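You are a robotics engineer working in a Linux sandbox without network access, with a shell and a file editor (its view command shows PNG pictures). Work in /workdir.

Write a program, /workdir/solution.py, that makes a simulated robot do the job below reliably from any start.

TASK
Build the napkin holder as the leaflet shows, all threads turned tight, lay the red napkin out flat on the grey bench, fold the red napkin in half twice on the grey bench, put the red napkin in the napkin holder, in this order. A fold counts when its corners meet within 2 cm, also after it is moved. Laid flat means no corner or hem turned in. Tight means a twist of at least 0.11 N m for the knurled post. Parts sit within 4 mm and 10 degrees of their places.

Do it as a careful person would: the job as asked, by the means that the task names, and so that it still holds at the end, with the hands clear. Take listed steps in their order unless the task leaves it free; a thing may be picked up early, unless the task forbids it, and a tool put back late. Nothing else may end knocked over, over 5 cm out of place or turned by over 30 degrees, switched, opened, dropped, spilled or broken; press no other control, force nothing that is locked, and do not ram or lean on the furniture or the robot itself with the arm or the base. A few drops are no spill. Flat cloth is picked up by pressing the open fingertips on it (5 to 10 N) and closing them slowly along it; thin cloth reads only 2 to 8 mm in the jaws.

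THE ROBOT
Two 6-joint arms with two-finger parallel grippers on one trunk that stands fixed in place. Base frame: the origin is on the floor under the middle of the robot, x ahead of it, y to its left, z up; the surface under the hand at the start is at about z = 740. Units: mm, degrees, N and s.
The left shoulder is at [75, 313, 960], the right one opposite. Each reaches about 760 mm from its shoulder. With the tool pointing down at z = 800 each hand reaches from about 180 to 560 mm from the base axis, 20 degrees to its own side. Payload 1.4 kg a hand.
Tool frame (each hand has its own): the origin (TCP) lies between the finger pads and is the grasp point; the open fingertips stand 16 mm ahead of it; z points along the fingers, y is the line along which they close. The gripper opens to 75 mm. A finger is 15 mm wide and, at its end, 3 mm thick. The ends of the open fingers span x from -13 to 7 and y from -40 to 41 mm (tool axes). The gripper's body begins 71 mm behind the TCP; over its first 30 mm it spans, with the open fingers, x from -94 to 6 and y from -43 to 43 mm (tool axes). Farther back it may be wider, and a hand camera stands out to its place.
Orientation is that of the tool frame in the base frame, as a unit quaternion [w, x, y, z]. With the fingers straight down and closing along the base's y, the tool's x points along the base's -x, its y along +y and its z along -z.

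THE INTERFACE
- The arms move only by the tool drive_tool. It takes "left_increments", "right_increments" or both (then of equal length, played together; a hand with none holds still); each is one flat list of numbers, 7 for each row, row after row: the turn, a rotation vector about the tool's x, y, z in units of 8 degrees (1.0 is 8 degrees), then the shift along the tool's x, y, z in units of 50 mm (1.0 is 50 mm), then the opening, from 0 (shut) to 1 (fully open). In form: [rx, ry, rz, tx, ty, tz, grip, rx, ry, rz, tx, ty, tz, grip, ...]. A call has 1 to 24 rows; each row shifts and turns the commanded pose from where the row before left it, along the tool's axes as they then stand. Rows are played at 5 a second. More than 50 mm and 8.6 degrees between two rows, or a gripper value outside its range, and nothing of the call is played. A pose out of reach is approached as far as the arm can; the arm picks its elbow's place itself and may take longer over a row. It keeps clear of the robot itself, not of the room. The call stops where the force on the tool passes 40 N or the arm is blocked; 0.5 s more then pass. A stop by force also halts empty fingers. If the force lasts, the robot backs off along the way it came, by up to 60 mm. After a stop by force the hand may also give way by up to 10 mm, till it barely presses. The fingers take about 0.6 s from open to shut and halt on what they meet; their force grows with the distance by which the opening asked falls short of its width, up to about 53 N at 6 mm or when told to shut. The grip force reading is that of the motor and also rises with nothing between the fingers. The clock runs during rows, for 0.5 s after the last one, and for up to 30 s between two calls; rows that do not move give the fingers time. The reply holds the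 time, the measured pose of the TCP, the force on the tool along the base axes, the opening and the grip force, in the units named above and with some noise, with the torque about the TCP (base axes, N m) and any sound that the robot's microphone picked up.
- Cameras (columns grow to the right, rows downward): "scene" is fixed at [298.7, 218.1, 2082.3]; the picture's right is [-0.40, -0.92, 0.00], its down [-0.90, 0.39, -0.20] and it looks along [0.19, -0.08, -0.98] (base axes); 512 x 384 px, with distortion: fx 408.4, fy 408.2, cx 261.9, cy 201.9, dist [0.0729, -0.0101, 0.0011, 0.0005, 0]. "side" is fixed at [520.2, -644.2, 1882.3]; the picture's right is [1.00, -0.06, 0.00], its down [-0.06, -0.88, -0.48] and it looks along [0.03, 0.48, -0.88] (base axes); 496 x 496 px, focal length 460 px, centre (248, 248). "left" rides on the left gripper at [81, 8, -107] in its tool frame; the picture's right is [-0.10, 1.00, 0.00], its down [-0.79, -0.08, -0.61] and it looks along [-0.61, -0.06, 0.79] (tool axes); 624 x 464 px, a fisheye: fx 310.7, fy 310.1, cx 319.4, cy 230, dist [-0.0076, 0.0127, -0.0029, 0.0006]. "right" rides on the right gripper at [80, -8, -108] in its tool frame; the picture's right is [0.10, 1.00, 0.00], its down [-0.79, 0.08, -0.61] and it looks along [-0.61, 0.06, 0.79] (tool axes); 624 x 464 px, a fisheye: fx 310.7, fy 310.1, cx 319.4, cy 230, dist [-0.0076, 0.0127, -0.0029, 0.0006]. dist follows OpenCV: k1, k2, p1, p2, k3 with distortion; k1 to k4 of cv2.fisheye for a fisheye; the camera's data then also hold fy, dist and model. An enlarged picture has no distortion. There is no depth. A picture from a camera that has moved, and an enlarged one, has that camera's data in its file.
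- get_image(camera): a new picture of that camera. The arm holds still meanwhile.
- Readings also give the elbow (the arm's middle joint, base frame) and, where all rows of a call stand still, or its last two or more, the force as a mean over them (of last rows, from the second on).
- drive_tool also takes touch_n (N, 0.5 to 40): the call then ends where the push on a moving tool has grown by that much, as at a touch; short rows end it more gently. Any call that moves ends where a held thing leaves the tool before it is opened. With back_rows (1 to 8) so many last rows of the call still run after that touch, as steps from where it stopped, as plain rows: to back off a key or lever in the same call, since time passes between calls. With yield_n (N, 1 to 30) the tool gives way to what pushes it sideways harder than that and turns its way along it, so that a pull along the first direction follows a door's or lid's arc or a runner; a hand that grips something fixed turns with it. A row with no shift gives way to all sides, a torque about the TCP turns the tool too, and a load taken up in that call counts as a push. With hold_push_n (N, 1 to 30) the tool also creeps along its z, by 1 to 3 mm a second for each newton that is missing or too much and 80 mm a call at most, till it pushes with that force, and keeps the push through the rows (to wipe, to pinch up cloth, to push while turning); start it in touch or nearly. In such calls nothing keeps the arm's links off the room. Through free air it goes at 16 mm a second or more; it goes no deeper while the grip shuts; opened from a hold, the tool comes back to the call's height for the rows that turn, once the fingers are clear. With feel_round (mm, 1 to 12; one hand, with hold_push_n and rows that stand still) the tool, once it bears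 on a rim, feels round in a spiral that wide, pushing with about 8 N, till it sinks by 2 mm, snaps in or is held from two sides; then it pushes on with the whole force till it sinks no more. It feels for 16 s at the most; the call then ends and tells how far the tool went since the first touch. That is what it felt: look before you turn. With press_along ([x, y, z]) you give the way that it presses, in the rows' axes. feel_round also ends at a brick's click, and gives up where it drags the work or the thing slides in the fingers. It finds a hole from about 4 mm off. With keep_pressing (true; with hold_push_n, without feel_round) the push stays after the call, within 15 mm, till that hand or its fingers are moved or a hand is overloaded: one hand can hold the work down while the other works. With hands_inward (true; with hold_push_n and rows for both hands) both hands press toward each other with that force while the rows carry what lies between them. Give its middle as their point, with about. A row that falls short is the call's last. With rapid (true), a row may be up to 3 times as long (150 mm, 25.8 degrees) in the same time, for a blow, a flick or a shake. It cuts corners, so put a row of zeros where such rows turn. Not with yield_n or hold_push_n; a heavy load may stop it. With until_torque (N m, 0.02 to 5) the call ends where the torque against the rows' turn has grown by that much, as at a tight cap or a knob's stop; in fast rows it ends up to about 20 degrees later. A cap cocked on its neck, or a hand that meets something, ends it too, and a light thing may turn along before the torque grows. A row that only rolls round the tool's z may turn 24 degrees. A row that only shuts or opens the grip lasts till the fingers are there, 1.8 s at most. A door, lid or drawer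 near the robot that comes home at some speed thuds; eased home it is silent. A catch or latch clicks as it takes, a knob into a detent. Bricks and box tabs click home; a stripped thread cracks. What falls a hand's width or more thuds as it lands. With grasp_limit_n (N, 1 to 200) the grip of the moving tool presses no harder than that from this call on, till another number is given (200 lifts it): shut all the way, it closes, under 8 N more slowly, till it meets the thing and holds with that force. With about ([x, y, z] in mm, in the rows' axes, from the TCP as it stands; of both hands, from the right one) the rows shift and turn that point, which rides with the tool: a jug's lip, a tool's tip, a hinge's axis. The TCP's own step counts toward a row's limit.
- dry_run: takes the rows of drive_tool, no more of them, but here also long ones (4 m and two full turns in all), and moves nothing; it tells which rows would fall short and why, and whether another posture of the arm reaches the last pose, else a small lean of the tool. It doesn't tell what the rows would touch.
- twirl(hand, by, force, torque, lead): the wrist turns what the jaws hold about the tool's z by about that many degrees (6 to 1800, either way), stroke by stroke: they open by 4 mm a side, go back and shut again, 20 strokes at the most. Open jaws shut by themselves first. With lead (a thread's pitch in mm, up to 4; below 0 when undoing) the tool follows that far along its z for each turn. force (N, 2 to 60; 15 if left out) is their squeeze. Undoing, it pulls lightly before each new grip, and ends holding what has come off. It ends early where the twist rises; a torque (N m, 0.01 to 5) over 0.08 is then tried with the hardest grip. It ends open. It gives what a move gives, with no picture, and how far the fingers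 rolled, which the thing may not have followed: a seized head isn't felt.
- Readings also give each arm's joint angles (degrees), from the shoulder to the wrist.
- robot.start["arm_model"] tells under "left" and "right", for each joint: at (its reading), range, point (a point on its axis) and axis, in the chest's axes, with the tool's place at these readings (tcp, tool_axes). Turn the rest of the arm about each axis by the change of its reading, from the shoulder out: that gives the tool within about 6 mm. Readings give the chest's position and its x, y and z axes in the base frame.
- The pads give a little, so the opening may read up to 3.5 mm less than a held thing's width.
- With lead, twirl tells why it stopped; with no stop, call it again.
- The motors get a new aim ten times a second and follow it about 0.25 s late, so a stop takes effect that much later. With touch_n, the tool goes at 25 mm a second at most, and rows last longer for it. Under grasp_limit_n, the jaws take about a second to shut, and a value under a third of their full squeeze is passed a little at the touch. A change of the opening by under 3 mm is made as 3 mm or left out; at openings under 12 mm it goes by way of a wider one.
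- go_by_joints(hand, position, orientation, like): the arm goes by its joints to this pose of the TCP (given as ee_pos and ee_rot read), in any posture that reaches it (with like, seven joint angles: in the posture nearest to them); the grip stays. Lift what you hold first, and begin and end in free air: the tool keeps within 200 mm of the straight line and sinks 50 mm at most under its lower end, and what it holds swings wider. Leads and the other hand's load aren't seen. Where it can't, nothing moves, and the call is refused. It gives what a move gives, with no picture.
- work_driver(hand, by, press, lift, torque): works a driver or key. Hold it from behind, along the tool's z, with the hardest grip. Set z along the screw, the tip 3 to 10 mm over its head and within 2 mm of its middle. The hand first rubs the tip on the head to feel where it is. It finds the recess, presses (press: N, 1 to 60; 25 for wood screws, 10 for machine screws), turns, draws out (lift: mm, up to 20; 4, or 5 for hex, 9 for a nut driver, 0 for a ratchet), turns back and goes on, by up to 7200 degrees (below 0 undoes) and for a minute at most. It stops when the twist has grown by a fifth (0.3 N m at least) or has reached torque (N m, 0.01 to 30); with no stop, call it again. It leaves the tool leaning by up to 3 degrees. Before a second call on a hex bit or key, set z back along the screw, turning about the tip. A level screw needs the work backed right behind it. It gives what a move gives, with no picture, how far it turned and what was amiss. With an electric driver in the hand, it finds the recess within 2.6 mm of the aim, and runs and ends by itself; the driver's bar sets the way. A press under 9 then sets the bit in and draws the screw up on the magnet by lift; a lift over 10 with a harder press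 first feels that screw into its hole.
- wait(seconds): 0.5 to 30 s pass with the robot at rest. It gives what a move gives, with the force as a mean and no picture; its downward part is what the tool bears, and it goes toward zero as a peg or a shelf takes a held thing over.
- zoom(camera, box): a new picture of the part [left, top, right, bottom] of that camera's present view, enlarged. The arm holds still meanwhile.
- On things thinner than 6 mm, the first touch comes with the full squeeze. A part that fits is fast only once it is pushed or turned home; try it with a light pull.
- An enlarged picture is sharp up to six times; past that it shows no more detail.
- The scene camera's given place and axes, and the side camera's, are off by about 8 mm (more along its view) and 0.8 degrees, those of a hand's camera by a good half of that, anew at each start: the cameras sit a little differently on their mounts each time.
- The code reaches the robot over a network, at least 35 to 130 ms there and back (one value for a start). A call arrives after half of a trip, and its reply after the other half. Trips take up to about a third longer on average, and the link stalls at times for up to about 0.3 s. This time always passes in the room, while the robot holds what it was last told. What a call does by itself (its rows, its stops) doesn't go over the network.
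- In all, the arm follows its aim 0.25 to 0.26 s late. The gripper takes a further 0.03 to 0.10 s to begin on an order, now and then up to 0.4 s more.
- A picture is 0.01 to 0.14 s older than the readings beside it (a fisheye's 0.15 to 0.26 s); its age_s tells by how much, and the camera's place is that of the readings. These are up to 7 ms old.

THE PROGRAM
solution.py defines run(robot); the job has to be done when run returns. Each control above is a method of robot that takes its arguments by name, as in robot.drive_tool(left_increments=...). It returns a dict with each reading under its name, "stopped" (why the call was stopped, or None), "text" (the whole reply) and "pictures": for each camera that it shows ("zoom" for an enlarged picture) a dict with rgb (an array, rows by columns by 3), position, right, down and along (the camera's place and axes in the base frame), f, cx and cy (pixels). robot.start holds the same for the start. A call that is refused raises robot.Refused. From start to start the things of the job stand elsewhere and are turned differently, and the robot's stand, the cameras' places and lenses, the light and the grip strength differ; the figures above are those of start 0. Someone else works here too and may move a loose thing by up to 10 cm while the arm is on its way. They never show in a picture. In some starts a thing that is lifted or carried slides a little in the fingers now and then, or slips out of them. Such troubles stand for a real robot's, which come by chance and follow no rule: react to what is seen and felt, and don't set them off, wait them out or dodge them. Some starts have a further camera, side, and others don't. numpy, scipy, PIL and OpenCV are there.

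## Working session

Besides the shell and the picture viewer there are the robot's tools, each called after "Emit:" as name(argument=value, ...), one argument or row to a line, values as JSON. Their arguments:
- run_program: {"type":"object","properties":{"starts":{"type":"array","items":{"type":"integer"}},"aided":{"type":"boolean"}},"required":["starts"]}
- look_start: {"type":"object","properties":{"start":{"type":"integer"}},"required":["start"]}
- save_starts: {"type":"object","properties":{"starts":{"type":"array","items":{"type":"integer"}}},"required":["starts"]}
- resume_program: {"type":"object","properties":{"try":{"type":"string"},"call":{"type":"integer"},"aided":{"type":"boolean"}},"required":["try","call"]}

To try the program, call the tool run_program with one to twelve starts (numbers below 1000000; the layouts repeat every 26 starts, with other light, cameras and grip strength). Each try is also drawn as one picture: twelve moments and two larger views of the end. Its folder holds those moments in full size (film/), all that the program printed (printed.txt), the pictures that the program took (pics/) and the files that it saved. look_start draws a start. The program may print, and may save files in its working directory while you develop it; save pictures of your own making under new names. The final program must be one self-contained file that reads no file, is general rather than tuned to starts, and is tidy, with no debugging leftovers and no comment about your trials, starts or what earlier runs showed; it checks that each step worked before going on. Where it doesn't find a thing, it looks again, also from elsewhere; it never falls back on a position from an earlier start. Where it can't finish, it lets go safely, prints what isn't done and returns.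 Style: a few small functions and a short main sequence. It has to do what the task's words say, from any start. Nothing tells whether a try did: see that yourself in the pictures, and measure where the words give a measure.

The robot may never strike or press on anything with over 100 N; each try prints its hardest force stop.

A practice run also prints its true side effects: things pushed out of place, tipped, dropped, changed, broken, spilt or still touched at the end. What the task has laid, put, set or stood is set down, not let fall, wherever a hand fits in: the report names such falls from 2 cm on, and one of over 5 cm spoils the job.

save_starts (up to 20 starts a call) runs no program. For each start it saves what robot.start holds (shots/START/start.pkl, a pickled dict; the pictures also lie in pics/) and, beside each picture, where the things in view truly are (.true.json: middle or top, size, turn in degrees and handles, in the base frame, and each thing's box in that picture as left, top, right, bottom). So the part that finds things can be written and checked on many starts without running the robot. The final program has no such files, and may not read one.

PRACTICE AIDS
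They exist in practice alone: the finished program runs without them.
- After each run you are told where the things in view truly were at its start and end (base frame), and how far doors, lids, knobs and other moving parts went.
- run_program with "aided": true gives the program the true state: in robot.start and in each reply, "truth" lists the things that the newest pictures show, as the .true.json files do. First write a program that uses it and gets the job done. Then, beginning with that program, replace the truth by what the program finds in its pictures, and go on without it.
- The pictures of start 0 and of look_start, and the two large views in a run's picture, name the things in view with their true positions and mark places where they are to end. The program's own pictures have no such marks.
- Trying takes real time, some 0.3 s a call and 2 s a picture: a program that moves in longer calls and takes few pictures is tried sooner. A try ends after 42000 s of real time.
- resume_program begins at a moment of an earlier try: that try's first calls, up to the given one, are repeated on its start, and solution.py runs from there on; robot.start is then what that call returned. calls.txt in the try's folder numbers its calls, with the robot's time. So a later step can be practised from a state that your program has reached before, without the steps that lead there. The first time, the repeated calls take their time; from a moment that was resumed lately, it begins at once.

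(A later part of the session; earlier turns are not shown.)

View /workdir/a.png

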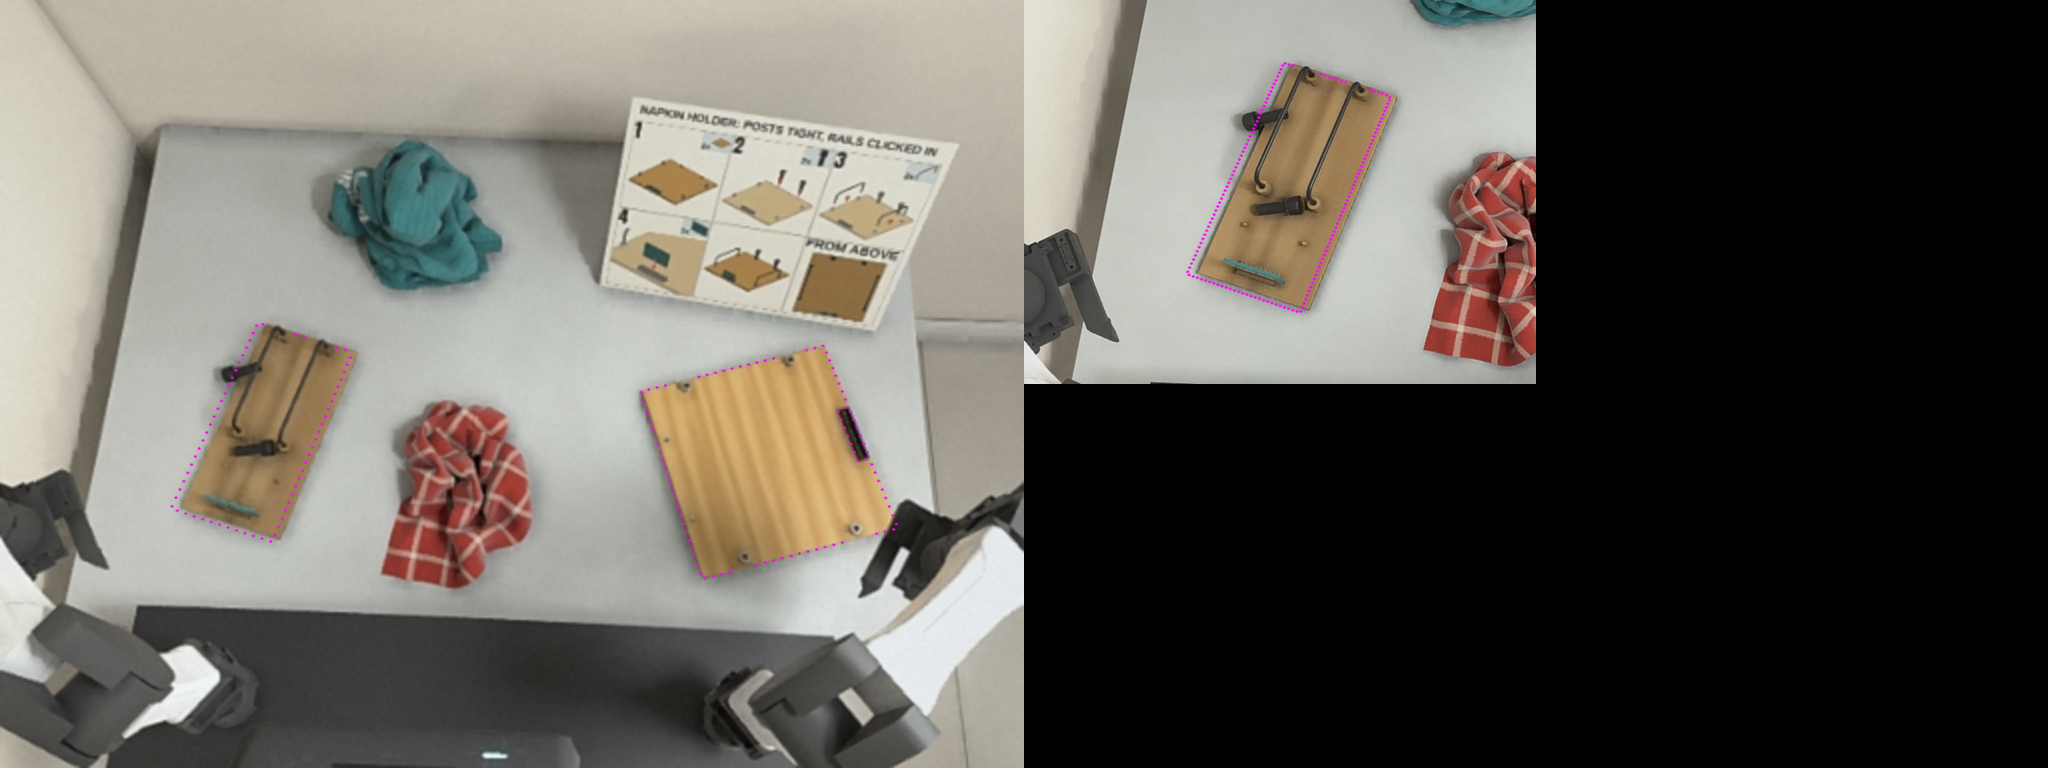

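```bash
cd /workdir; python3 - <<'E'
s=open('src/d_survey.py').read()
old=s[s.index("    calibration = Calibration(room, scene)"):]
new='''    calibration = Calibration(room, scene)
    calibration.add_scene()
    rest(room, *rig.hands)
    for hand, own, far in ((rig.right, "holder", "board"), (rig.left, "board", "holder")):
        views = [look_at(room, hand, at(getattr(room, own)), 380, lowest=900)]
        for opening in (40, JAW_SPAN):
            hand.jaws(opening)
            views.append(hand.picture())
        calibrate_mount(hand, views)
        good = 0
        for name, distances, count in ((own, (300, 400), 6), (far, (450, 560), 2)):
            for tool in varied_lookouts(room, hand, at(getattr(room, name)), distances, count):
                with contextlib.suppress(Failed):
                    travel(room, hand, tool)
                good += calibration.add(hand.picture(), name, WIDE_SEARCH if good < 3 else NEAR_SEARCH)
        if good < 3:
            raise Failed(f"the {hand.name} camera does not show the boards")
        park(room, hand)
    calibration.add_scene()
'''
s=s.replace(old,new)
s=s.replace('''        if fit([sight], [camera], reaches) < 0.55:
            return False
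''','''        share = fit([sight], [camera], reaches)
        trace(sight, f"{name} {share:.2f}")
        if share < 0.55:
            return False
''')
s=s.replace('''    def unpack(self, x):''','''    def add_scene(self):
        rig = self.room.rig
        for name in ("holder", "board"):
            self.add(rig.zoom(rig.overview(), carry(getattr(self.room, name), box((-170, 170), (-170, 170), (0,)))), name, WIDE_SEARCH[1:])

    def unpack(self, x):''')
s=s.replace("self.room, self.scene, self.sightings = room, scene, []","self.room, self.sightings = room, []")
open('src/d_survey.py','w').write(s)
s=open('src/a_geometry.py').read()
s=s.replace("import functools\n","import contextlib\n")
open('src/a_geometry.py','w').write(s)
s=open('src/h_handling.py').read()
old=s[s.index("def park("):s.index("def let_go(")]
s=s.replace(old,'')
open('src/h_handling.py','w').write(s)
s=open('src/c_plan.py').read()
s=s.replace('''def attitudes(''','''def park(room, *hands):
    """Move hands out of the scene camera's way."""
    for hand in hands:
        goal = shift(190, 470 * hand.side, 980) @ turn(Z, 30 * hand.side) @ DOWN
        if apart(hand.aim, goal)[0] > 15:
            travel(room, hand, goal)


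def attitudes(''')
s=s.replace('''def place_balls(t, balls):
    return np.c_[carry(t, balls[:, :3]), balls[:, 3]]
''','''def place_balls(poses, balls):
    """Balls carried by one or many poses."""
    centres = balls[:, :3] @ np.swapaxes(poses[..., :3, :3], -1, -2) + poses[..., None, :3, 3]
    return np.concatenate([centres, np.broadcast_to(balls[:, 3:], (*centres.shape[:-1], 1))], -1)


def ball_gap(a, b):
    """The least distance from one or many sets of balls to another."""
    return (norm(a[..., None, :3] - b[:, :3]) - a[..., None, 3] - b[:, 3]).min((-1, -2))
''')
open('src/c_plan.py','w').write(s)
s=open('src/a_geometry.py').read()
s=s.replace('''def inv(t):
    return pose(-t[:3, :3].T @ t[:3, 3], t[:3, :3].T)
''','''def inv(t):
    return np.linalg.inv(t)
''')
s=s.replace('''def moved(t, by):
    return pose(at(t) + by, t)
''','''def moved(t, by):
    return pose(by + np.zeros(3)) @ t
''')
open('src/a_geometry.py','w').write(s)
E
grep -n "functools" src/*.py; python3 - <<'E'
import sys; sys.path.insert(0,'/workdir/dev')
from layouts import *
for i in range(26):
    T=layout(i)
    print(i,[(t['centre'],t['yaw'],t['tilt']) for t in T['knurled post'] if 'centre' in t])
print(T['knurled post'],T['wire rail'],T['name plate'])
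E
```

```text
0 [([588.0, 343.0, 751.0], -77.0, 84), ([347.0, 472.0, 757.0], 119.0, 71)]
1 [([364.0, 348.0, 760.0], -4.0, 84), ([311.0, 574.0, 751.0], -22.0, 84)]
2 [([388.0, 492.0, 757.0], -115.0, 101), ([673.0, 387.0, 751.0], 4.0, 83)]
3 [([647.0, 407.0, 751.0], 43.0, 83), ([386.0, 378.0, 760.0], -58.0, 83), ([386.0, 378.0, 760.0], -58.0, 83)]
4 [([305.0, 249.0, 757.0], -168.0, 101), ([445.0, 208.0, 751.0], -136.0, 83), ([445.0, 208.0, 751.0], -136.0, 83)]
5 [([640.0, 336.0, 757.0], -41.0, 71), ([488.0, 532.0, 751.0], -94.0, 83)]
6 [([372.0, 245.0, 760.0], -41.0, 83), ([231.0, 359.0, 751.0], 111.0, 84)]
7 [([431.0, 280.0, 751.0], 63.0, 83), ([402.0, 241.0, 751.0], -81.0, 83), ([431.0, 280.0, 751.0], 63.0, 83)]
8 [([356.0, 544.0, 756.0], 10.0, 98), ([406.0, 316.0, 751.0], 87.0, 83)]
9 [([395.0, 349.0, 760.0], 24.0, 83), ([515.0, 385.0, 758.0], 97.0, 101)]
10 [([399.0, 236.0, 757.0], -136.0, 71), ([513.0, 241.0, 751.0], -82.0, 84), ([399.0, 236.0, 757.0], -136.0, 71)]
11 [([527.0, 320.0, 760.0], 72.0, 83), ([341.0, 263.0, 751.0], 38.0, 83)]
12 [([474.0, 325.0, 757.0], -40.0, 99), ([360.0, 364.0, 760.0], -10.0, 83)]
13 [([559.0, 469.0, 758.0], 120.0, 101), ([415.0, 379.0, 760.0], 112.0, 84)]
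14 [([289.0, 495.0, 757.0], 114.0, 71), ([457.0, 323.0, 757.0], -28.0, 71)]
15 [([370.0, 302.0, 760.0], -138.0, 83), ([531.0, 365.0, 760.0], 108.0, 83)]
16 [([608.0, 300.0, 760.0], -59.0, 83), ([441.0, 125.0, 751.0], -63.0, 84)]
17 [([270.0, 379.0, 754.0], 39.0, 95), ([377.0, 469.0, 760.0], -175.0, 83)]
18 [([581.0, -189.0, 757.0], -141.0, 70), ([673.0, -49.0, 757.0], 76.0, 71), ([581.0, -189.0, 757.0], -141.0, 70)]
19 [([298.0, 352.0, 760.0], -40.0, 84), ([180.0, 363.0, 751.0], 176.0, 84)]
20 [([276.0, 273.0, 757.0], -168.0, 71), ([346.0, 338.0, 760.0], -74.0, 83)]
21 [([342.0, 221.0, 757.0], -28.0, 99), ([401.0, 136.0, 751.0], -104.0, 83)]
22 [([367.0, 436.0, 760.0], -142.0, 84), ([434.0, 427.0, 760.0], 92.0, 83)]
23 [([326.0, 377.0, 760.0], -78.0, 83), ([230.0, 454.0, 757.0], 128.0, 71)]
24 [([359.0, 379.0, 757.0], -148.0, 71), ([506.0, 401.0, 755.0], 0.0, 96)]
25 [([398.0, 469.0, 760.0], -95.0, 83), ([517.0, 316.0, 757.0], -33.0, 71)]
[{'name': 'knurled post', 'centre': [398.0, 469.0, 760.0], 'size': [25.0, 25.0, 56.0], 'yaw': -95.0, 'tilt': 83, 'foot_top_z': [740.0, 779.0], 'box': [269, 65, 282, 82]}, {'name': 'knurled post', 'centre': [517.0, 316.0, 757.0], 'size': [25.0, 25.0, 56.0], 'yaw': -33.0, 'tilt': 71, 'foot_top_z': [734.0, 779.0], 'box': [274, 120, 283, 138]}] [{'name': 'wire rail', 'centre': [555.0, 436.0, 778.0], 'size': [6.0, 168.0, 59.0], 'yaw': -93.0, 'tilt': 0, 'foot_top_z': [749.0, 808.0], 'box': [289, 89, 328, 122]}, {'name': 'wire rail', 'centre': [552.0, 366.0, 778.0], 'size': [6.0, 168.0, 59.0], 'yaw': -93.0, 'tilt': 0, 'foot_top_z': [749.0, 808.0], 'box': [275, 104, 316, 138]}] [{'name': 'name plate', 'centre': [371.0, 409.0, 769.0], 'size': [70.0, 4.0, 40.0], 'yaw': -93.0, 'tilt': 0, 'foot_top_z': [749.0, 789.0], 'box': [253, 71, 266, 91]}]
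```

```bash
cd /workdir; cat > dev/s9.py <<'E'
from util import *
room,_=loadck('039_start9',24)
for p in room.parts[:2]: print(p.middle, heading(p.pose[:3,2]), np.degrees(np.arccos(p.pose[2,2])))
c=calls('039_start2'); 
print([t for t in c[0][2]['truth'] if 'post' in t['name']])
for k in (POST,RAIL,PLATE): print(k.name,len(k.grips),k.last,len(k.balls))
print(len(hand_balls(30.)))
E
python3 build.py; python3 dev/s9.py; grep -n "twirl" -r runs/*/calls.txt | head -3
```

```text
[528.27 376.63 752.86] 109.51237305543155 86.5696595337294
[407.65 348.68 753.24] -83.61711363347982 82.91089143391399
[{'name': 'knurled post', 'centre': [388.0, 492.0, 757.0], 'size': [25.0, 25.0, 56.0], 'yaw': -115.0, 'tilt': 101, 'foot_top_z': [736.0, 778.0]}, {'name': 'knurled post', 'centre': [673.0, 387.0, 751.0], 'size': [25.0, 25.0, 56.0], 'yaw': 4.0, 'tilt': 83, 'foot_top_z': [731.0, 770.0]}]
post 888 24 5
rail 330 70 26
name plate 106 42 35
88
```

```bash
cd /workdir; python3 - <<'E'
s=open('src/e_parts.py').read()
old=s[s.index("def spot("):]
new='''def spots(room, part, view):
    """The likeliest poses of a part that lies loose in a picture."""
    kind, plan = part.kind, bench_plan(room, view, BENCH_Z + 12, 1.5)
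    logs = plan.logs - room.grey
    red = logs[..., 0] - logs[..., 1]
    score = np.clip(-red / 0.25, 0, 1) if kind.look == "teal" else np.clip(-3 * logs.mean(-1) - 1.5, 0, 1) * (np.abs(red) < 0.25)
    known = [place_balls(p.pose, p.balls) for p in room.parts if p is not part and p.pose is not None and p.kind.look == kind.look]
    slot = place_balls(room.holder, np.c_[SLOT_MARK, np.full(len(SLOT_MARK), 10)])
    score = np.where(shaded(plan, view, np.concatenate([slot] + known)), 0.3, score) * plan.seen
    ways = [(turn(Z, yaw) @ rest, 0.7 if i else 1) for i, rest in enumerate(kind.rests) for yaw in range(0, 1 if i else 360, 8)]
    ray = view.pose[:3, 2] if view.hand else unit(plan.points.mean((0, 1)) - at(view.pose))
    matches = np.array([weight * cv2.filter2D(np.float32(score), -1, template(kind, lying, ray, plan.cell), borderType=cv2.BORDER_CONSTANT)
                        for lying, weight in ways])
    best = matches.max(0)
    peaks = np.argwhere((best == ndimage.maximum_filter(best, 21)) & (best > 0.4))
    return [flat_pose(*plan.place(cell), 0) @ ways[matches[:, cell[0], cell[1]].argmax()][0]
            for cell in sorted(peaks, key=lambda cell: -best[tuple(cell)])[:3]]


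def screens(room, view, camera, but):
    """What may hide a part from a camera: the hands, the boards' fittings and the other parts."""
    out = [([room.holder], HOLDER[1:]), ([room.board], BOARD[1:])] + own_hand(view, camera)
    out += [([hand.pose], gripper(hand.width)) for hand in room.rig.hands if view.hand and hand is not view.hand]
    out += [([p.pose], p.kind.solids) for p in room.parts if p is not but and p.pose is not None]
    far = norm(but.middle - at(view.pose)) + 20
    return [(chain, [s for s in solids if norm(carry(resolve(chain), s.points) - at(view.pose)).min() < far]) for chain, solids in out]


def enlarge(room, view, part, margin):
    kind = part.kind
    return room.rig.zoom(view, carry(part.pose, kind.points + margin * np.sign(kind.points - kind.middle)), 104 if view.hand else 86)


def measure(room, part, view, mm, degrees, axes=np.eye(4)):
    """Correct a part's pose, doubtful by so much along and about the axes, from a picture; tells whether it was seen."""
    near, middle = enlarge(room, view, part, 2 * np.max(mm) + 3), pose(part.middle, axes)
    guess = Unknown(middle, mm, degrees)
    camera = [view.tool, view.hand.mount] if view.hand else [view.pose]
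    sight = Sight(near, camera, [guess, inv(middle) @ part.pose], part.kind.solids, screens(room, near, camera, part))
    reach = 2 * np.max(mm) * near.focal[0] / norm(part.middle - at(view.pose))
    share = fit([sight], [guess], np.geomspace(np.clip(reach, 6, 90), 2, 10))
    trace(sight, f"{part.kind.name} {share:.2f}")
    if share > 0.6:
        part.pose = resolve(sight.body)
    return share > 0.6


def search(room, part):
    """Find a loose part: first round where it was, then all over the bench, last with the hands' cameras."""
    rig, last = room.rig, room.board if part.pose is None else part.pose
    tiles = carry(room.bench, box((-200, 160), (380, 0, -380), (0,)))
    for by_hand, centre in itertools.product((False, True), [at(last), *tiles]):
        part.pose = None
        if by_hand:
            view = whole = look_at(room, rig.left if centre[1] > 0 else rig.right, centre * [1, 1, 0] + BENCH_Z * Z, 330)
        else:
            park(room, *rig.hands)
            whole = rig.overview()
            view = rig.zoom(whole, centre * [1, 1, 0] + box((-250, 250), (-250, 250), (BENCH_Z,)))
        for part.pose in spots(room, part, view):
            if measure(room, part, whole, (5, 5, 4), 12):
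                return
    part.pose = None
    raise Failed(f"a {part.kind.name} is nowhere to be seen")
'''
s=s.replace(old,new)
s=s.replace('''        self.grips, self.widths = np.array([g for g, _ in last_grips + grips]), np.array([w for _, w in last_grips + grips])
''','''        self.balls = np.array([[*carry(centre, p), max(radius, 3)] for centre, half, radius in hulls
                               for p in box(*(np.linspace(-h, h, int(h / 6) + 1 + (h > 3)) * (h > 3) for h in half))])
        grips = last_grips + [(g, w) for g, w in grips if ball_gap(place_balls(g, hand_balls(w)), self.balls) > -1.5]
        self.grips, self.widths = np.array([g for g, _ in grips]), np.array([w for _, w in grips])
''')
s=s.replace('''        self.turns = np.array([turn(Z, a) for a in turns])
        self.balls = np.array([[*carry(centre, p), max(radius, 3)] for centre, half, radius in hulls
                               for p in box(*(np.linspace(-h, h, int(h / 6) + 1 + (h > 3)) * (h > 3) for h in half))])
''','''        self.turns = np.array([turn(Z, a) for a in turns])
''')
open('src/e_parts.py','w').write(s)
s=open('src/b_robot.py').read()
s=s.replace('''        for hand in self.hands:
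            hand.update(reply)
        self.reply = reply''','''        for hand in self.hands:
            hand.update(reply)
            if hand.part is not None:
                hand.part.pose = hand.pose @ hand.grasp
        self.reply = reply''')
open('src/b_robot.py','w').write(s)
E
cat > src/f_assemble.py <<'E'


# ---------------------------------------------------------------- taking parts and passing them on

LOOK_BACK = 70.0
RUN_IN = (0.0, 12.0, 30.0, LOOK_BACK)
MEETING_PLACES = box((340, 410), (-50, 30, 110), (870, 920))
ALL_ATTITUDES = attitudes(range(0, 106, 15))


class Lost(Failed):
    """A part is not where it should be, or not in the fingers."""


def backed(tools, by):
    return tools @ shift(z=-by)


def seat_margins(room, part, holder):
    """For each turn of a part and each of its last grips, the margin of reach and room at its seat."""
    hand, kind = room.rig.right, part.kind
    tools = (holder @ part.seat @ kind.turns)[:, None] @ kind.grips[:kind.last]
    slack = np.minimum(hand.slack(tools), hand.slack(moved(tools, 45 * Z)))
    gaps = room.clearance(hand, inv(holder @ inv(room.holder)) @ tools, kind.widths[0] + 12, [part], other=False, load=False)
    return np.minimum(slack, 3 * gaps.reshape(slack.shape))


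def seating_grips(room, part):
    """The numbers of the grips with which the right hand can seat a part, and how good each is."""
    kind, margins = part.kind, seat_margins(room, part, room.holder).max(0)
    upright = -kind.grips[:kind.last, 2, 2]
    numbers = np.flatnonzero(margins > min(4, margins.max() - 1))
    return numbers, (np.minimum(margins, 8) + 40 * (upright - 1))[numbers]


def gaps_beside(kind, grasp, width, numbers):
    """For some grips, the gap to a hand that already holds the part."""
    giver = hand_balls(width + 8)
    return np.array([ball_gap(place_balls(np.array([backed(grasp @ kind.grips[n], b) for b in RUN_IN]), hand_balls(kind.widths[n] + 12)), giver).min()
                     for n in numbers])


def plan_meeting(room, giver, part, grasp, width, numbers, merits):
    """The best (score, giver's pose, taker's grip) for passing a part on."""
    taker, kind = room.rig.other(giver), part.kind
    gaps = gaps_beside(kind, grasp, width, numbers)
    numbers, merits = numbers[gaps > 1], (merits + np.minimum(gaps, 6))[gaps > 1]
    best = (-np.inf, None, None)
    tools = (np.array([pose(p) for p in MEETING_PLACES])[:, None] @ ALL_ATTITUDES).reshape(-1, 4, 4) @ pose(-carry(grasp, kind.middle))
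    own = np.minimum(giver.slack(tools), giver.slack(backed(tools, 50)))
    tools, own = tools[own > 7][::2], own[own > 7][::2]
    theirs = (tools @ grasp)[:, None] @ kind.grips[numbers]
    slack = np.minimum(own[:, None], np.minimum(taker.slack(theirs), taker.slack(backed(theirs, LOOK_BACK))))
    downward = -(theirs @ taker.mount)[..., 2, 2]
    scores = np.where(slack > 4, np.minimum(slack, 14) + merits + 8 * downward, -np.inf)
    for i, k in zip(*np.unravel_index(np.argsort(-scores, None)[:400:5], scores.shape)):
        if scores[i, k] <= best[0]:
            break
        mine, look = arm_balls(giver, tools[i], width), backed(theirs[i, k], LOOK_BACK)
        big = mine[mine[:, 3] > 15]
        gap = min(ball_gap(balls[balls[:, 3] > 15], big) for balls in (arm_balls(taker, t, JAW_SPAN) for t in (theirs[i, k], look)))
        gap = min(gap, room.clearance(giver, [tools[i], backed(tools[i], 50)], other=False, load=False).min() - 10,
                  room.clearance(taker, [theirs[i, k], look], JAW_SPAN, [part], other=False).min() - 10)
        middle = carry(tools[i] @ grasp, kind.middle)
        behind = middle + np.outer(np.arange(30, 330, 25), unit(middle - at(look @ taker.mount)))
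        backdrop = min(ball_gap(np.c_[behind, np.zeros(len(behind))], big), *(block.distance(behind).min() for block in TRUNK))
        score = scores[i, k] + min(gap - 12, 0) + 0.3 * min(backdrop - 30, 0)
        if gap > 2 and score > best[0]:
            best = (score, tools[i], numbers[k])
    return best


def pick_margins(room, hand, part):
    """For each of a part's grips, the margin of reach and room where the part lies, and the opening to come with."""
    kind = part.kind
    tools = part.pose @ kind.grips
    slack = np.minimum(hand.slack(tools) - 2, np.minimum(hand.slack(backed(tools, LOOK_BACK)), hand.slack(moved(tools, 50 * Z))))
    margins, openings = np.full(len(tools), -np.inf), kind.widths + 14
    for width, spare in itertools.product(set(kind.widths), (14, 8)):
        some = np.flatnonzero((kind.widths == width) & (slack > 1) & (tools[:, 2, 2] < -0.3))
        gaps = np.min([room.clearance(hand, backed(tools[some], b), width + spare if b < LOOK_BACK else width + 30, [part], other=False) - 0.1 * b
                       for b in RUN_IN], 0)
        margin = np.minimum(np.minimum(0.7 * slack[some], 2 * gaps + 2), 6) - (14 - spare) / 3
        openings[some] = np.where(margin > margins[some], width + spare, openings[some])
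        margins[some] = np.maximum(margin, margins[some])
    return margins, openings


def choose_pick(room, hand, part, wanted):
    """The best (score, grip, opening) for picking a part up, so that it can go on to one of the wanted grips of the right hand."""
    kind, (numbers, merits) = part.kind, wanted
    margins, openings = pick_margins(room, hand, part)
    turning = np.array([apart(hand.aim, t)[1] for t in part.pose @ kind.grips])
    near = norm(at(hand.aim) - part.middle) < 150
    margins = margins - 2 * (part.pose @ kind.grips)[:, 2, 2] - near * turning / 12
    best, tried = (-np.inf, None, None), 0
    for n in np.argsort(-margins):
        if margins[n] < -3 or margins[n] <= best[0] or tried == 12:
            break
        score = margins[n]
        if hand is room.rig.right:
            score += 0 if n in numbers else -6
        elif gaps_beside(kind, inv(kind.grips[n]), kind.widths[n], numbers).max() > 2:
            tried += 1
            score += min(0, plan_meeting(room, hand, part, inv(kind.grips[n]), kind.widths[n], numbers, merits)[0] / 4 - 5)
        else:
            continue
        if score > best[0]:
            best = (score, n, openings[n])
    return best


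def close_on(room, hand, part, number, opening):
    """Run in along the fingers and grip a part."""
    tool, width = part.pose @ part.kind.grips[number], part.kind.widths[number]
    hand.go(backed(tool, 28), opening=opening)
    hand.settle(backed(tool, 28), 1.5, 3)
    hand.go(hand.aim @ shift(z=26), 9)
    hand.settle(tool, 0.8, 4)
    if not width - 5 < hand.jaws(0) < width + 3:
        hand.jaws(opening)
        hand.go(backed(tool, LOOK_BACK))
        raise Lost(f"the {hand.name} hand missed a {part.kind.name}")
    grasp = inv(hand.pose) @ part.pose
    hand.part, hand.grasp = part, shift(y=-carry(grasp, at(part.kind.grips[number]))[1]) @ grasp


def lift_out(room, hand, part):
    """Lift a gripped part; one that lies under something is drawn out sideways first."""
    ways = [[70 * Z]]
    if abs(part.pose[2, 2]) < 0.6:
        ways += [[5 * Z, 5 * Z + far * turn(Z, a)[:3, 0], 70 * Z + far * turn(Z, a)[:3, 0]] for far in (15, 35, 60) for a in range(0, 360, 30)]

    def path(way):
        stops = [hand.aim] + [moved(hand.aim, by) for by in way]
        return [p for a, b in zip(stops, stops[1:]) for p in hand.line(b, 9, a)]

    def merit(way):
        poses = np.array(path(way))
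        gaps = room.clearance(hand, moved(poses, 3 * Z), hand.width, other=False)
        return np.minimum(gaps - 2.5, 0).sum() + np.minimum(hand.slack(poses), 0).sum() - 0.1 * len(poses)

    hand.follow(path(max(ways, key=merit)))


def check_grasp(room, hand):
    """See how the part sits in the fingers."""
    part = hand.part
    if hand.width > 1:
        view = hand.picture()
        if any(measure(room, part, view, (mm, 0.5, mm), (3, 2.5 * mm, 3), hand.pose) for mm in (2, 7)):
            hand.grasp = inv(hand.pose) @ part.pose
        return
    hand.part = None
    raise Lost(f"a {part.kind.name} slipped out of the {hand.name} hand")


def pick_up(room, part):
    """Take a loose part with the hand that can best; returns that hand."""
    wanted = seating_grips(room, part)
    hand = max(room.rig.hands, key=lambda h: choose_pick(room, h, part, wanted)[0])
    park(room, room.rig.other(hand))
    seen = None
    for _ in range(4):
        score, number, opening = choose_pick(room, hand, part, wanted)
        print("   pick", hand.name, score, number, opening)
        if number is None:
            raise Failed(f"no hand can get at a {part.kind.name}")
        look = backed(part.pose @ part.kind.grips[number], LOOK_BACK)
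        if seen and np.all(np.array(apart(look, hand.pose)) < (25, 17)):
            close_on(room, hand, part, number, opening)
            lift_out(room, hand, part)
            check_grasp(room, hand)
            return hand
        travel(room, hand, look, opening + 16)
        seen = measure(room, part, hand.picture(), (6, 6, 3), 8)
        if not seen:
            raise Lost(f"a {part.kind.name} is not where it was")
    raise Lost(f"a {part.kind.name} does not lie still")


def pass_on(room, giver, numbers, merits):
    """Give the held part to the other hand, which takes it with one of some grips."""
    part, taker = giver.part, room.rig.other(giver)
    score, tool, number = plan_meeting(room, giver, part, giver.grasp, giver.width, numbers, merits)
    print("   meeting", score, number)
    if tool is None:
        raise Failed(f"the hands cannot pass a {part.kind.name} on")
    park(room, taker)
    travel(room, giver, tool)
    check_grasp(room, giver)
    opening = part.kind.widths[number] + 12
    travel(room, taker, backed(part.pose @ part.kind.grips[number], LOOK_BACK), opening + 20)
    giver.part = None
    try:
        if not measure(room, part, taker.picture(), 6, 1.5):
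            raise Lost(f"the {taker.name} hand does not see the {part.kind.name}")
        close_on(room, taker, part, number, opening)
    except Lost:
        giver.part = part
        raise
    giver.jaws(giver.width + 10)
    giver.go(backed(giver.aim, 50))
    park(room, giver)
    check_grasp(room, taker)
E
cat > tests/asm1.py <<'E'
@guard
def run(robot):
    room = surveyed(robot); rig = room.rig
    park(room, *rig.hands); find_clutter(room); list_parts(room)
    say('off', [(at(getattr(room, n))[:2] - things(rig, m)[0].get('centre', things(rig, m)[0].get('top'))[:2]).round(1).tolist() for n, m in (('holder', 'napkin holder'), ('board', 'rail board'))])
    for part in room.parts[:2]: search(room, part)
    checkpoint(room, 'found'); clock(room, 'found')
    part = room.parts[0]
    hand = pick_up(room, part); say(hand.name, hand.width, untwist(hand.grasp), truth_of(room, part)); checkpoint(room, 'picked'); clock(room, 'picked')
    pass_on(room, hand, *seating_grips(room, part)); hand = rig.right
    say(hand.name, hand.width, at(hand.grasp), hand.grasp[:3, 2], truth_of(room, part)); checkpoint(room, 'passed'); clock(room, 'passed')
E
rm cache/9.pkl; python3 build.py tests/common.py tests/asm1.py; cat > dev/s9.py <<'E'
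from util import *
import time
room,_=loadck('039_start9',24)
for k in (POST,RAIL,PLATE): print(k.name,len(k.grips),k.last,len(k.balls))
for p in room.parts:
    p.kind={'post':POST,'rail':RAIL}.get(p.kind.name,PLATE)
for p in room.parts:
    t=time.time(); w=seating_grips(room,p); print(p.kind.name,len(w[0]),w[1].max(),[choose_pick(room,h,p,w) for h in room.rig.hands],time.time()-t)
E
python3 dev/s9.py
```

```text
post 816 24 5
rail 310 70 26
name plate 106 42 35
post 24 8.0 [(-inf, None, None), (-inf, None, None)] 0.7149877548217773
post 24 8.0 [(-inf, None, None), (-inf, None, None)] 0.691906213760376
rail 34 5.792721178858839 [(np.float64(7.879385241571817), np.int64(72), np.int64(20)), (np.float64(0.6840402866513378), np.int64(210), np.int64(20))] 0.5361652374267578
rail 66 8.0 [(np.float64(7.879385241571817), np.int64(72), np.int64(20)), (-inf, None, None)] 0.6671421527862549
name plate 26 8.0 [(np.float64(7.414213562373095), np.int64(61), np.int64(18)), (-inf, None, None)] 1.0077896118164062
```

```bash
cd /workdir; python3 - <<'E'
s=open('src/e_parts.py').read()
s=s.replace('''def screens(room''','''def bedded(room, kind, where):
    """The pose near a given one in which a loose part rests on the bench and the boards."""
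    skin = np.concatenate([np.linspace(*np.split(s.points, 2), 12) for s in kind.solids]).reshape(-1, 3)
    middle, axis = carry(where, kind.middle), np.cross(where[:3, 2], Z)
    best = (np.inf, None)
    for angle in range(-24, 25) if norm(axis) > 0.5 else [0]:
        tilted = pose(middle) @ turn(axis, angle) @ pose(-middle) @ where
        points = carry(tilted, skin)
        floor = BENCH_Z + BOARD_TOP * within(points, room.board, BOARD_HALF) + HOLDER_TOP * within(points, room.holder, HOLDER_HALF)
        lift = (floor - points[:, 2]).max()
        if lift < best[0]:
            best = (lift, moved(tilted, lift * Z))
    return best[1]


def screens(room''')
s=s.replace('''        for part.pose in spots(room, part, view):
            if measure(room, part, whole, (5, 5, 4), 12):
                return
''','''        for guess in spots(room, part, view):
            part.pose = bedded(room, part.kind, guess)
            if measure(room, part, whole, (5, 5, 2), (5, 5, 12)):
                part.pose = bedded(room, part.kind, part.pose)
                return
''')
open('src/e_parts.py','w').write(s)
s=open('dev/s9.py').read()
s=s.replace("for p in room.parts:\n    t=","for p in room.parts[:2]: p.pose=bedded(room,p.kind,moved(p.pose,[-2,6,0])); print(p.middle,np.degrees(np.arccos(p.pose[2,2])))\nfor p in room.parts[:2]:\n    t=")
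open('dev/s9.py','w').write(s)
E
python3 build.py tests/common.py tests/asm1.py; python3 dev/s9.py
```

```text
post 816 24 5
rail 310 70 26
name plate 106 42 35
[526.27 382.63 756.84] 90.56965953372942
[405.65 354.68 759.83] 83.91089143391399
post 24 8.0 [(np.float64(2.9935539360418644), np.int64(540), np.float64(29.6)), (-inf, None, None)] 0.7565193176269531
post 24 8.0 [(np.float64(5.209521081050032), np.int64(261), np.float64(29.6)), (-inf, None, None)] 0.8120286464691162
```

Emit:
run_program(
  starts=[9,2],
  aided=true,
)

```text
start 9: the program ran to its end; ended at 137 s after 104 calls; force stops 0; side effects: nh post1 is still touched; picture: runs/040_start9/film.png
truly, at the start (base frame, mm): napkin holder middle [418.0, -387.0, 752.0], turned 17.0 degrees; name plate middle [310.0, 366.0, 769.0], turned -106.0 degrees; wire rail middle [496.0, 350.0, 778.0], turned -106.0 degrees; knurled post middle [395.0, 349.0, 760.0], turned 24.0 degrees; wire rail middle [477.0, 283.0, 778.0], turned -106.0 degrees; knurled post middle [515.0, 385.0, 758.0], turned 97.0 degrees; red napkin middle [368.0, 50.0, 757.0], its own corners [[406.0, 94.0, 740.0], [479.0, 15.0, 749.0], [350.0, -19.0, 741.0], [227.0, 154.0, 742.0]], 30% lying open; grey bench top [548.0, -20.0, 740.0], turned -90.0 degrees; napkin holder top [418.0, -387.0, 752.0], turned 17.0 degrees; rail board middle [433.0, 331.0, 755.0], turned -106.0 degrees
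truly, at the end (base frame, mm): napkin holder middle [418.0, -387.0, 752.0], turned 17.0 degrees; name plate middle [310.0, 366.0, 769.0], turned -106.0 degrees; wire rail middle [496.0, 351.0, 778.0], turned -106.0 degrees; knurled post middle [395.0, 349.0, 760.0], turned 24.0 degrees; wire rail middle [477.0, 283.0, 778.0], turned -106.0 degrees; knurled post middle [332.0, 25.0, 866.0], turned 122.0 degrees; red napkin middle [368.0, 50.0, 757.0], its own corners [[406.0, 94.0, 740.0], [479.0, 15.0, 749.0], [350.0, -19.0, 741.0], [227.0, 154.0, 742.0]], 30% lying open; grey bench top [548.0, -20.0, 740.0], turned -90.0 degrees; napkin holder top [418.0, -387.0, 752.0], turned 17.0 degrees; rail board middle [433.0, 331.0, 755.0], turned -106.0 degrees
off [[2.0, 3.5], [5.8, 10.7]]
left 15.1 [ 11.8   0.1   4.9  -0.2 -75.4   0.2] err [ 0.8  2.  -2.7] tilt 101/101
right 23.2 [ 2.  -0.3 53.3] [-0.1  0.  -1. ] err [ 0.2  1.8 -1.8] tilt 49/44

start 2: the program ran to its end; ended at 15 s after 27 calls; force stops 0; side effects: none; picture: runs/040_start2/film.png
truly, at the start (base frame, mm): napkin holder middle [501.0, -301.0, 752.0], turned -152.0 degrees; name plate middle [334.0, 392.0, 769.0], turned -69.0 degrees; wire rail middle [491.0, 491.0, 778.0], turned -69.0 degrees; knurled post middle [388.0, 492.0, 757.0], turned -115.0 degrees; wire rail middle [517.0, 426.0, 778.0], turned -69.0 degrees; knurled post middle [673.0, 387.0, 751.0], turned 4.0 degrees; red napkin middle [492.0, 147.0, 760.0], its own corners [[519.0, 202.0, 741.0], [597.0, 111.0, 741.0], [521.0, 47.0, 741.0], [347.0, 227.0, 741.0]], 24% lying open; grey bench top [648.0, 80.0, 740.0], turned -90.0 degrees; napkin holder top [501.0, -301.0, 752.0], turned -152.0 degrees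; rail board middle [453.0, 439.0, 755.0], turned -69.0 degrees
truly, at the end (base frame, mm): napkin holder middle [501.0, -301.0, 752.0], turned -152.0 degrees; name plate middle [334.0, 392.0, 769.0], turned -69.0 degrees; wire rail middle [491.0, 491.0, 778.0], turned -69.0 degrees; knurled post middle [388.0, 492.0, 757.0], turned -115.0 degrees; wire rail middle [517.0, 426.0, 778.0], turned -69.0 degrees; knurled post middle [673.0, 387.0, 751.0], turned 4.0 degrees; red napkin middle [492.0, 147.0, 760.0], its own corners [[519.0, 202.0, 741.0], [597.0, 111.0, 741.0], [521.0, 47.0, 741.0], [347.0, 227.0, 741.0]], 24% lying open; grey bench top [648.0, 80.0, 740.0], turned -90.0 degrees; napkin holder top [501.0, -301.0, 752.0], turned -152.0 degrees; rail board middle [453.0, 439.0, 755.0], turned -69.0 degrees
off [[-4.0, 6.5], [-10.6, 12.5]]
EXC Failed('no hand can get at a post') ['run:1756', 'run:1849', 'pick_up:1380']
```

```bash
cd /workdir; cat runs/040_start9/log.txt | cut -c1-150 | tr '\n' ';'; dev/t.sh 5 330 040_start9 0-1 18-30
```

```text
   t0 holder 0.81;   t1 board 0.19;   t2 holder 0.97;   t3 holder 1.00;   t4 holder 1.00;   t5 holder 1.00;   t6 holder 0.98;   t7 holder 1.00;   t8 board 0.93;   t9 board 0.98;   t10 board 0.98;   t11 board 0.96;   t12 board 0.95;   t13 board 0.97;   t14 board 0.97;   t15 board 0.95;   t16 holder 1.00;   t17 holder 1.00;   t18 holder 0.97;   t19 board 0.98;off [[2.0, 3.5], [5.8, 10.7]];   t20 post 0.83;   t21 post 0.77;[checkpoint found: call 71];found: sim 94 real 84 call 71;   pick left 5.9524546168248085 258 29.6;   t22 post 0.91;   pick left 4.319412256006592 260 29.6;   t23 post 0.92;left 15.1 [ 11.8   0.1   4.9  -0.2 -75.4   0.2] err [ 0.8  2.  -2.7] tilt 101/101;[checkpoint picked: call 82];picked: sim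 111 real 101 call 82;   meeting 35.92651916205663 0;   t24 post 0.80;   t25 post 0.71;   t26 post 0.58;   t27 post 0.72;right 23.2 [ 2.  -0.3 53.3] [-0.1  0.  -1. ] err [ 0.2  1.8 -1.8] tilt 49/44;[checkpoint passed: call 104];passed: sim 137 real 133 call 104;
```

View /workdir/a.png

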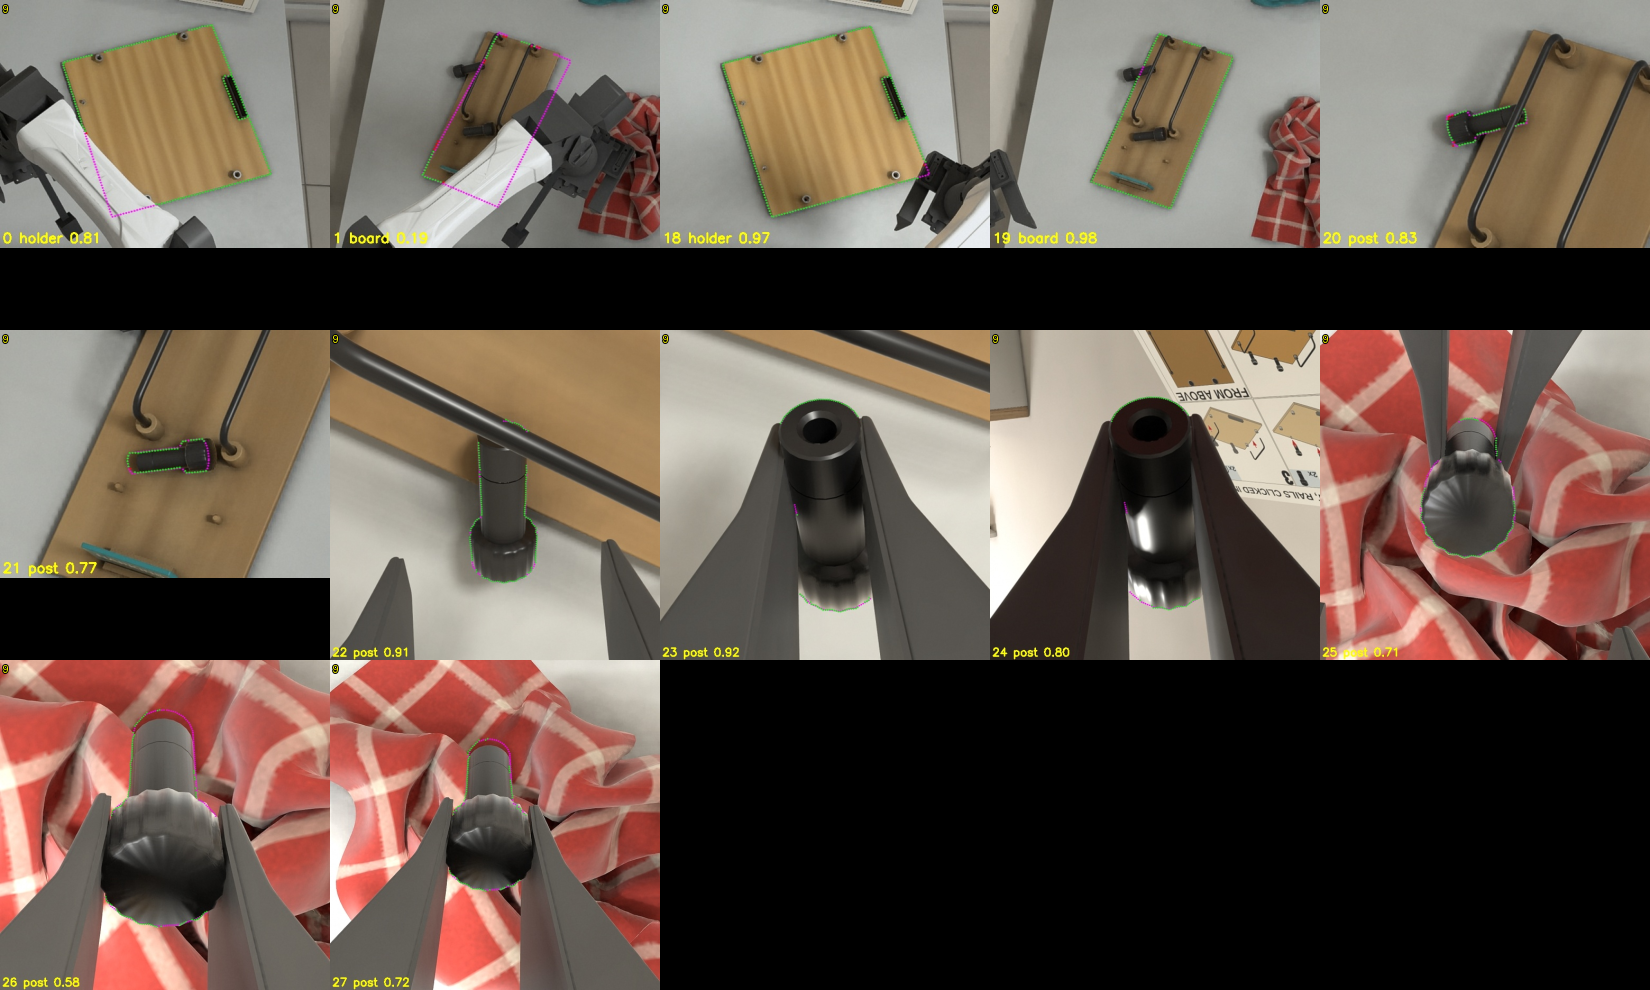

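```bash
cd /workdir; python3 - <<'E'
s=open('src/a_vision.py').read()
print('dark' in s)
s=open('src/a_geometry.py').read()+open('src/a_vision.py').read()
for f in ('src/a_geometry.py','src/a_vision.py'):
    s=open(f).read()
    s=s.replace('''"dark": -(r + g + b) / 4, "light": (r + g + b) / 4,
                            "teal": (g + b) / 2 - r, "red": r - g}[look]''','''"dark": -(r + g + b) / 4 - 1.2 * np.hypot(r - g, g - b),
                            "teal": (g + b) / 2 - r}[look]''').replace('''("wood", "metal", "dark", "light", "teal", "red")''','''("wood", "metal", "dark", "teal")''')
    open(f,'w').write(s)
s=open('src/d_survey.py').read()
old=s[s.index("    for hand in rig.hands:\n        travel(room, hand, shift(240"):s.index("    calibration = Calibration(room, scene)")]
s=s.replace(old,'''    shares = {"holder": 0.0, "board": 0.0}
    for inward in (False, True):
        for hand in rig.hands:
            travel(room, hand, shift(240, 130 * hand.side, 990) @ turn(Z, -25 * hand.side) @ DOWN if inward else park_pose(hand), JAW_SPAN)
        found = find_boards(room, rig.overview())
        shares = {name: max(shares[name], found[name], key=lambda f: f and f[0]) for name in shares}
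        if min(share for share, _ in shares.values()) > 0.85:
            break
    room.holder, room.board = shares["holder"][1], shares["board"][1]
''')
s=s.replace('''    shares = {"holder": 0.0, "board": 0.0}
''','''    found = []
''').replace('''        found = find_boards(room, rig.overview())
        shares = {name: max(shares[name], found[name], key=lambda f: f and f[0]) for name in shares}
        if min(share for share, _ in shares.values()) > 0.85:
            break
    room.holder, room.board = shares["holder"][1], shares["board"][1]
''','''        found.append(find_boards(room))
        shares, places = zip(*(max(options, key=lambda option: option[0]) for options in zip(*found)))
        if min(shares) > 0.85:
            break
    room.holder, room.board = places
''')
s=s.replace('''    calibration = Calibration(room, scene)
    calibration.add_scene()
    rest(room, *rig.hands)
''','''    calibration = Calibration(room)
''')
s=s.replace("def __init__(self, room, scene):","def __init__(self, room):").replace("(room.holder, room.board, scene.pose)","(room.holder, room.board, room.rig.scene_pose)")
old=s[s.index("def find_boards("):s.index("def own_hand(")]
s=s.replace(old,'')
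s=s.replace('''def calibrate_mount(''','''def find_boards(room):
    """For the holder and the parts board, how well the scene camera shows it, and its pose."""
    view = room.rig.overview()
    plan = Plan(view, BENCH_Z + 8, (-200, -1100), (1000, 900), 5.0)
    red, yellow, _ = bench_colours(plan, room.bench)
    wood = (yellow > 0.2) & (red > 0.05) & (red < 1.3 * yellow) & within(plan.points, room.bench, BENCH_SIZE / 2)
    holder = best_rectangle(plan, wood, np.full(2, HOLDER_HALF), 40, range(0, 90, 2))
    board = best_rectangle(plan, wood & ~within(plan.points, holder, HOLDER_HALF + 20), BOARD_HALF, 40, range(0, 180, 2))
    found = []
    for guess, shape, turns, mark, look in ((holder, HOLDER, (0, 90, 180, 270), SLOT_MARK, "dark"), (board, BOARD, (0, 180), STAND_MARK, "teal")):
        near = room.rig.zoom(view, carry(guess, shape[0].points * 1.2))
        place = Unknown(oriented(near, guess, turns, mark, look), (8, 8, 0), (0, 0, 3))
        sight = Sight(near, [near.pose], [place], shape)
        found.append((fit([sight], [place], WIDE_SEARCH[2:]), place.value))
        trace(sight, f"{found[-1][0]:.2f}")
    return found


def calibrate_mount(''')
open('src/d_survey.py','w').write(s)
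s=open('src/c_plan.py').read()
s=s.replace('''    for hand in hands:
        goal = shift(190, 470 * hand.side, 980) @ turn(Z, 30 * hand.side) @ DOWN
        if apart(hand.aim, goal)[0] > 15:
            travel(room, hand, goal)
''','''    for hand in hands:
        if apart(hand.aim, park_pose(hand))[0] > 15:
            travel(room, hand, park_pose(hand))
''').replace('''def park(room''','''def park_pose(hand):
    return shift(190, 470 * hand.side, 980) @ turn(Z, 30 * hand.side) @ DOWN


def park(room''')
open('src/c_plan.py','w').write(s)
E
python3 build.py; cat >> dev/util.py <<'E'
def ck(run,n):
    room=loadck(run,n)[0]
    for p in room.parts: p.kind={'post':POST,'rail':RAIL}.get(p.kind.name,PLATE)
    return room
E
ls runs/040_start2/; cat > dev/s9.py <<'E'
from util import *
room=ck('040_start2',27); h=room.rig.left
for p in room.parts[:2]: print(p.middle, heading(p.pose[:3,2]), np.degrees(np.arccos(p.pose[2,2])))
p=room.parts[0]; k=p.kind; T=p.pose@k.grips
sl=h.slack(T); ok=np.flatnonzero((sl>1)&(T[:,2,2]<-.3))
g=np.array([room.clearance(h,T[n],k.widths[n]+8,[p],other=False)[0] for n in ok])
for i in np.argsort(-g)[:12]: n=ok[i]; print(n,at(k.grips[n]),'lean',np.degrees(np.arccos(-T[n,2,2])).round(),sl[n].round(1),h.slack(moved(T[n],50*Z)).round(1),g[i].round(1))
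E
python3 dev/s9.py
```

```text
True
calls.pkl
calls.txt
ck_27.pkl
film
film.png
log.txt
pics
printed.txt
solution.py
t000.jpg
t001.jpg
t002.jpg
t003.jpg
t004.jpg
t005.jpg
t006.jpg
t007.jpg
t008.jpg
[664.17 398.5  750.9 ] -88.75385031037213 84.17776215914058
[375.86 503.06 756.89] 129.68080889170488 90.68106333034024
580 [-7.53 -4.35 26.33] lean 31.0 17.9 17.3 -2.4
576 [-7.79 -4.5  24.  ] lean 31.0 20.2 19.2 -2.5
581 [-7.53 -4.35 26.33] lean 31.0 19.7 18.6 -2.6
578 [-7.53 -4.35 21.67] lean 36.0 18.1 17.0 -3.4
584 [-6.75 -3.9  28.5 ] lean 37.0 20.4 19.4 -3.5
288 [-7.53 -4.35 14.33] lean 31.0 17.9 17.3 -3.6
284 [-7.79 -4.5  12.  ] lean 31.0 19.8 18.8 -3.7
289 [-7.53 -4.35 14.33] lean 31.0 19.0 18.0 -3.8
582 [-6.75 -3.9  19.5 ] lean 46.0 11.1 10.3 -4.0
587 [-5.51 -3.18 30.36] lean 47.0 16.6 15.9 -4.0
287 [-7.53 -4.35  9.67] lean 36.0 4.2 4.1 -4.0
292 [-6.75 -3.9  16.5 ] lean 37.0 12.0 12.0 -4.0
```

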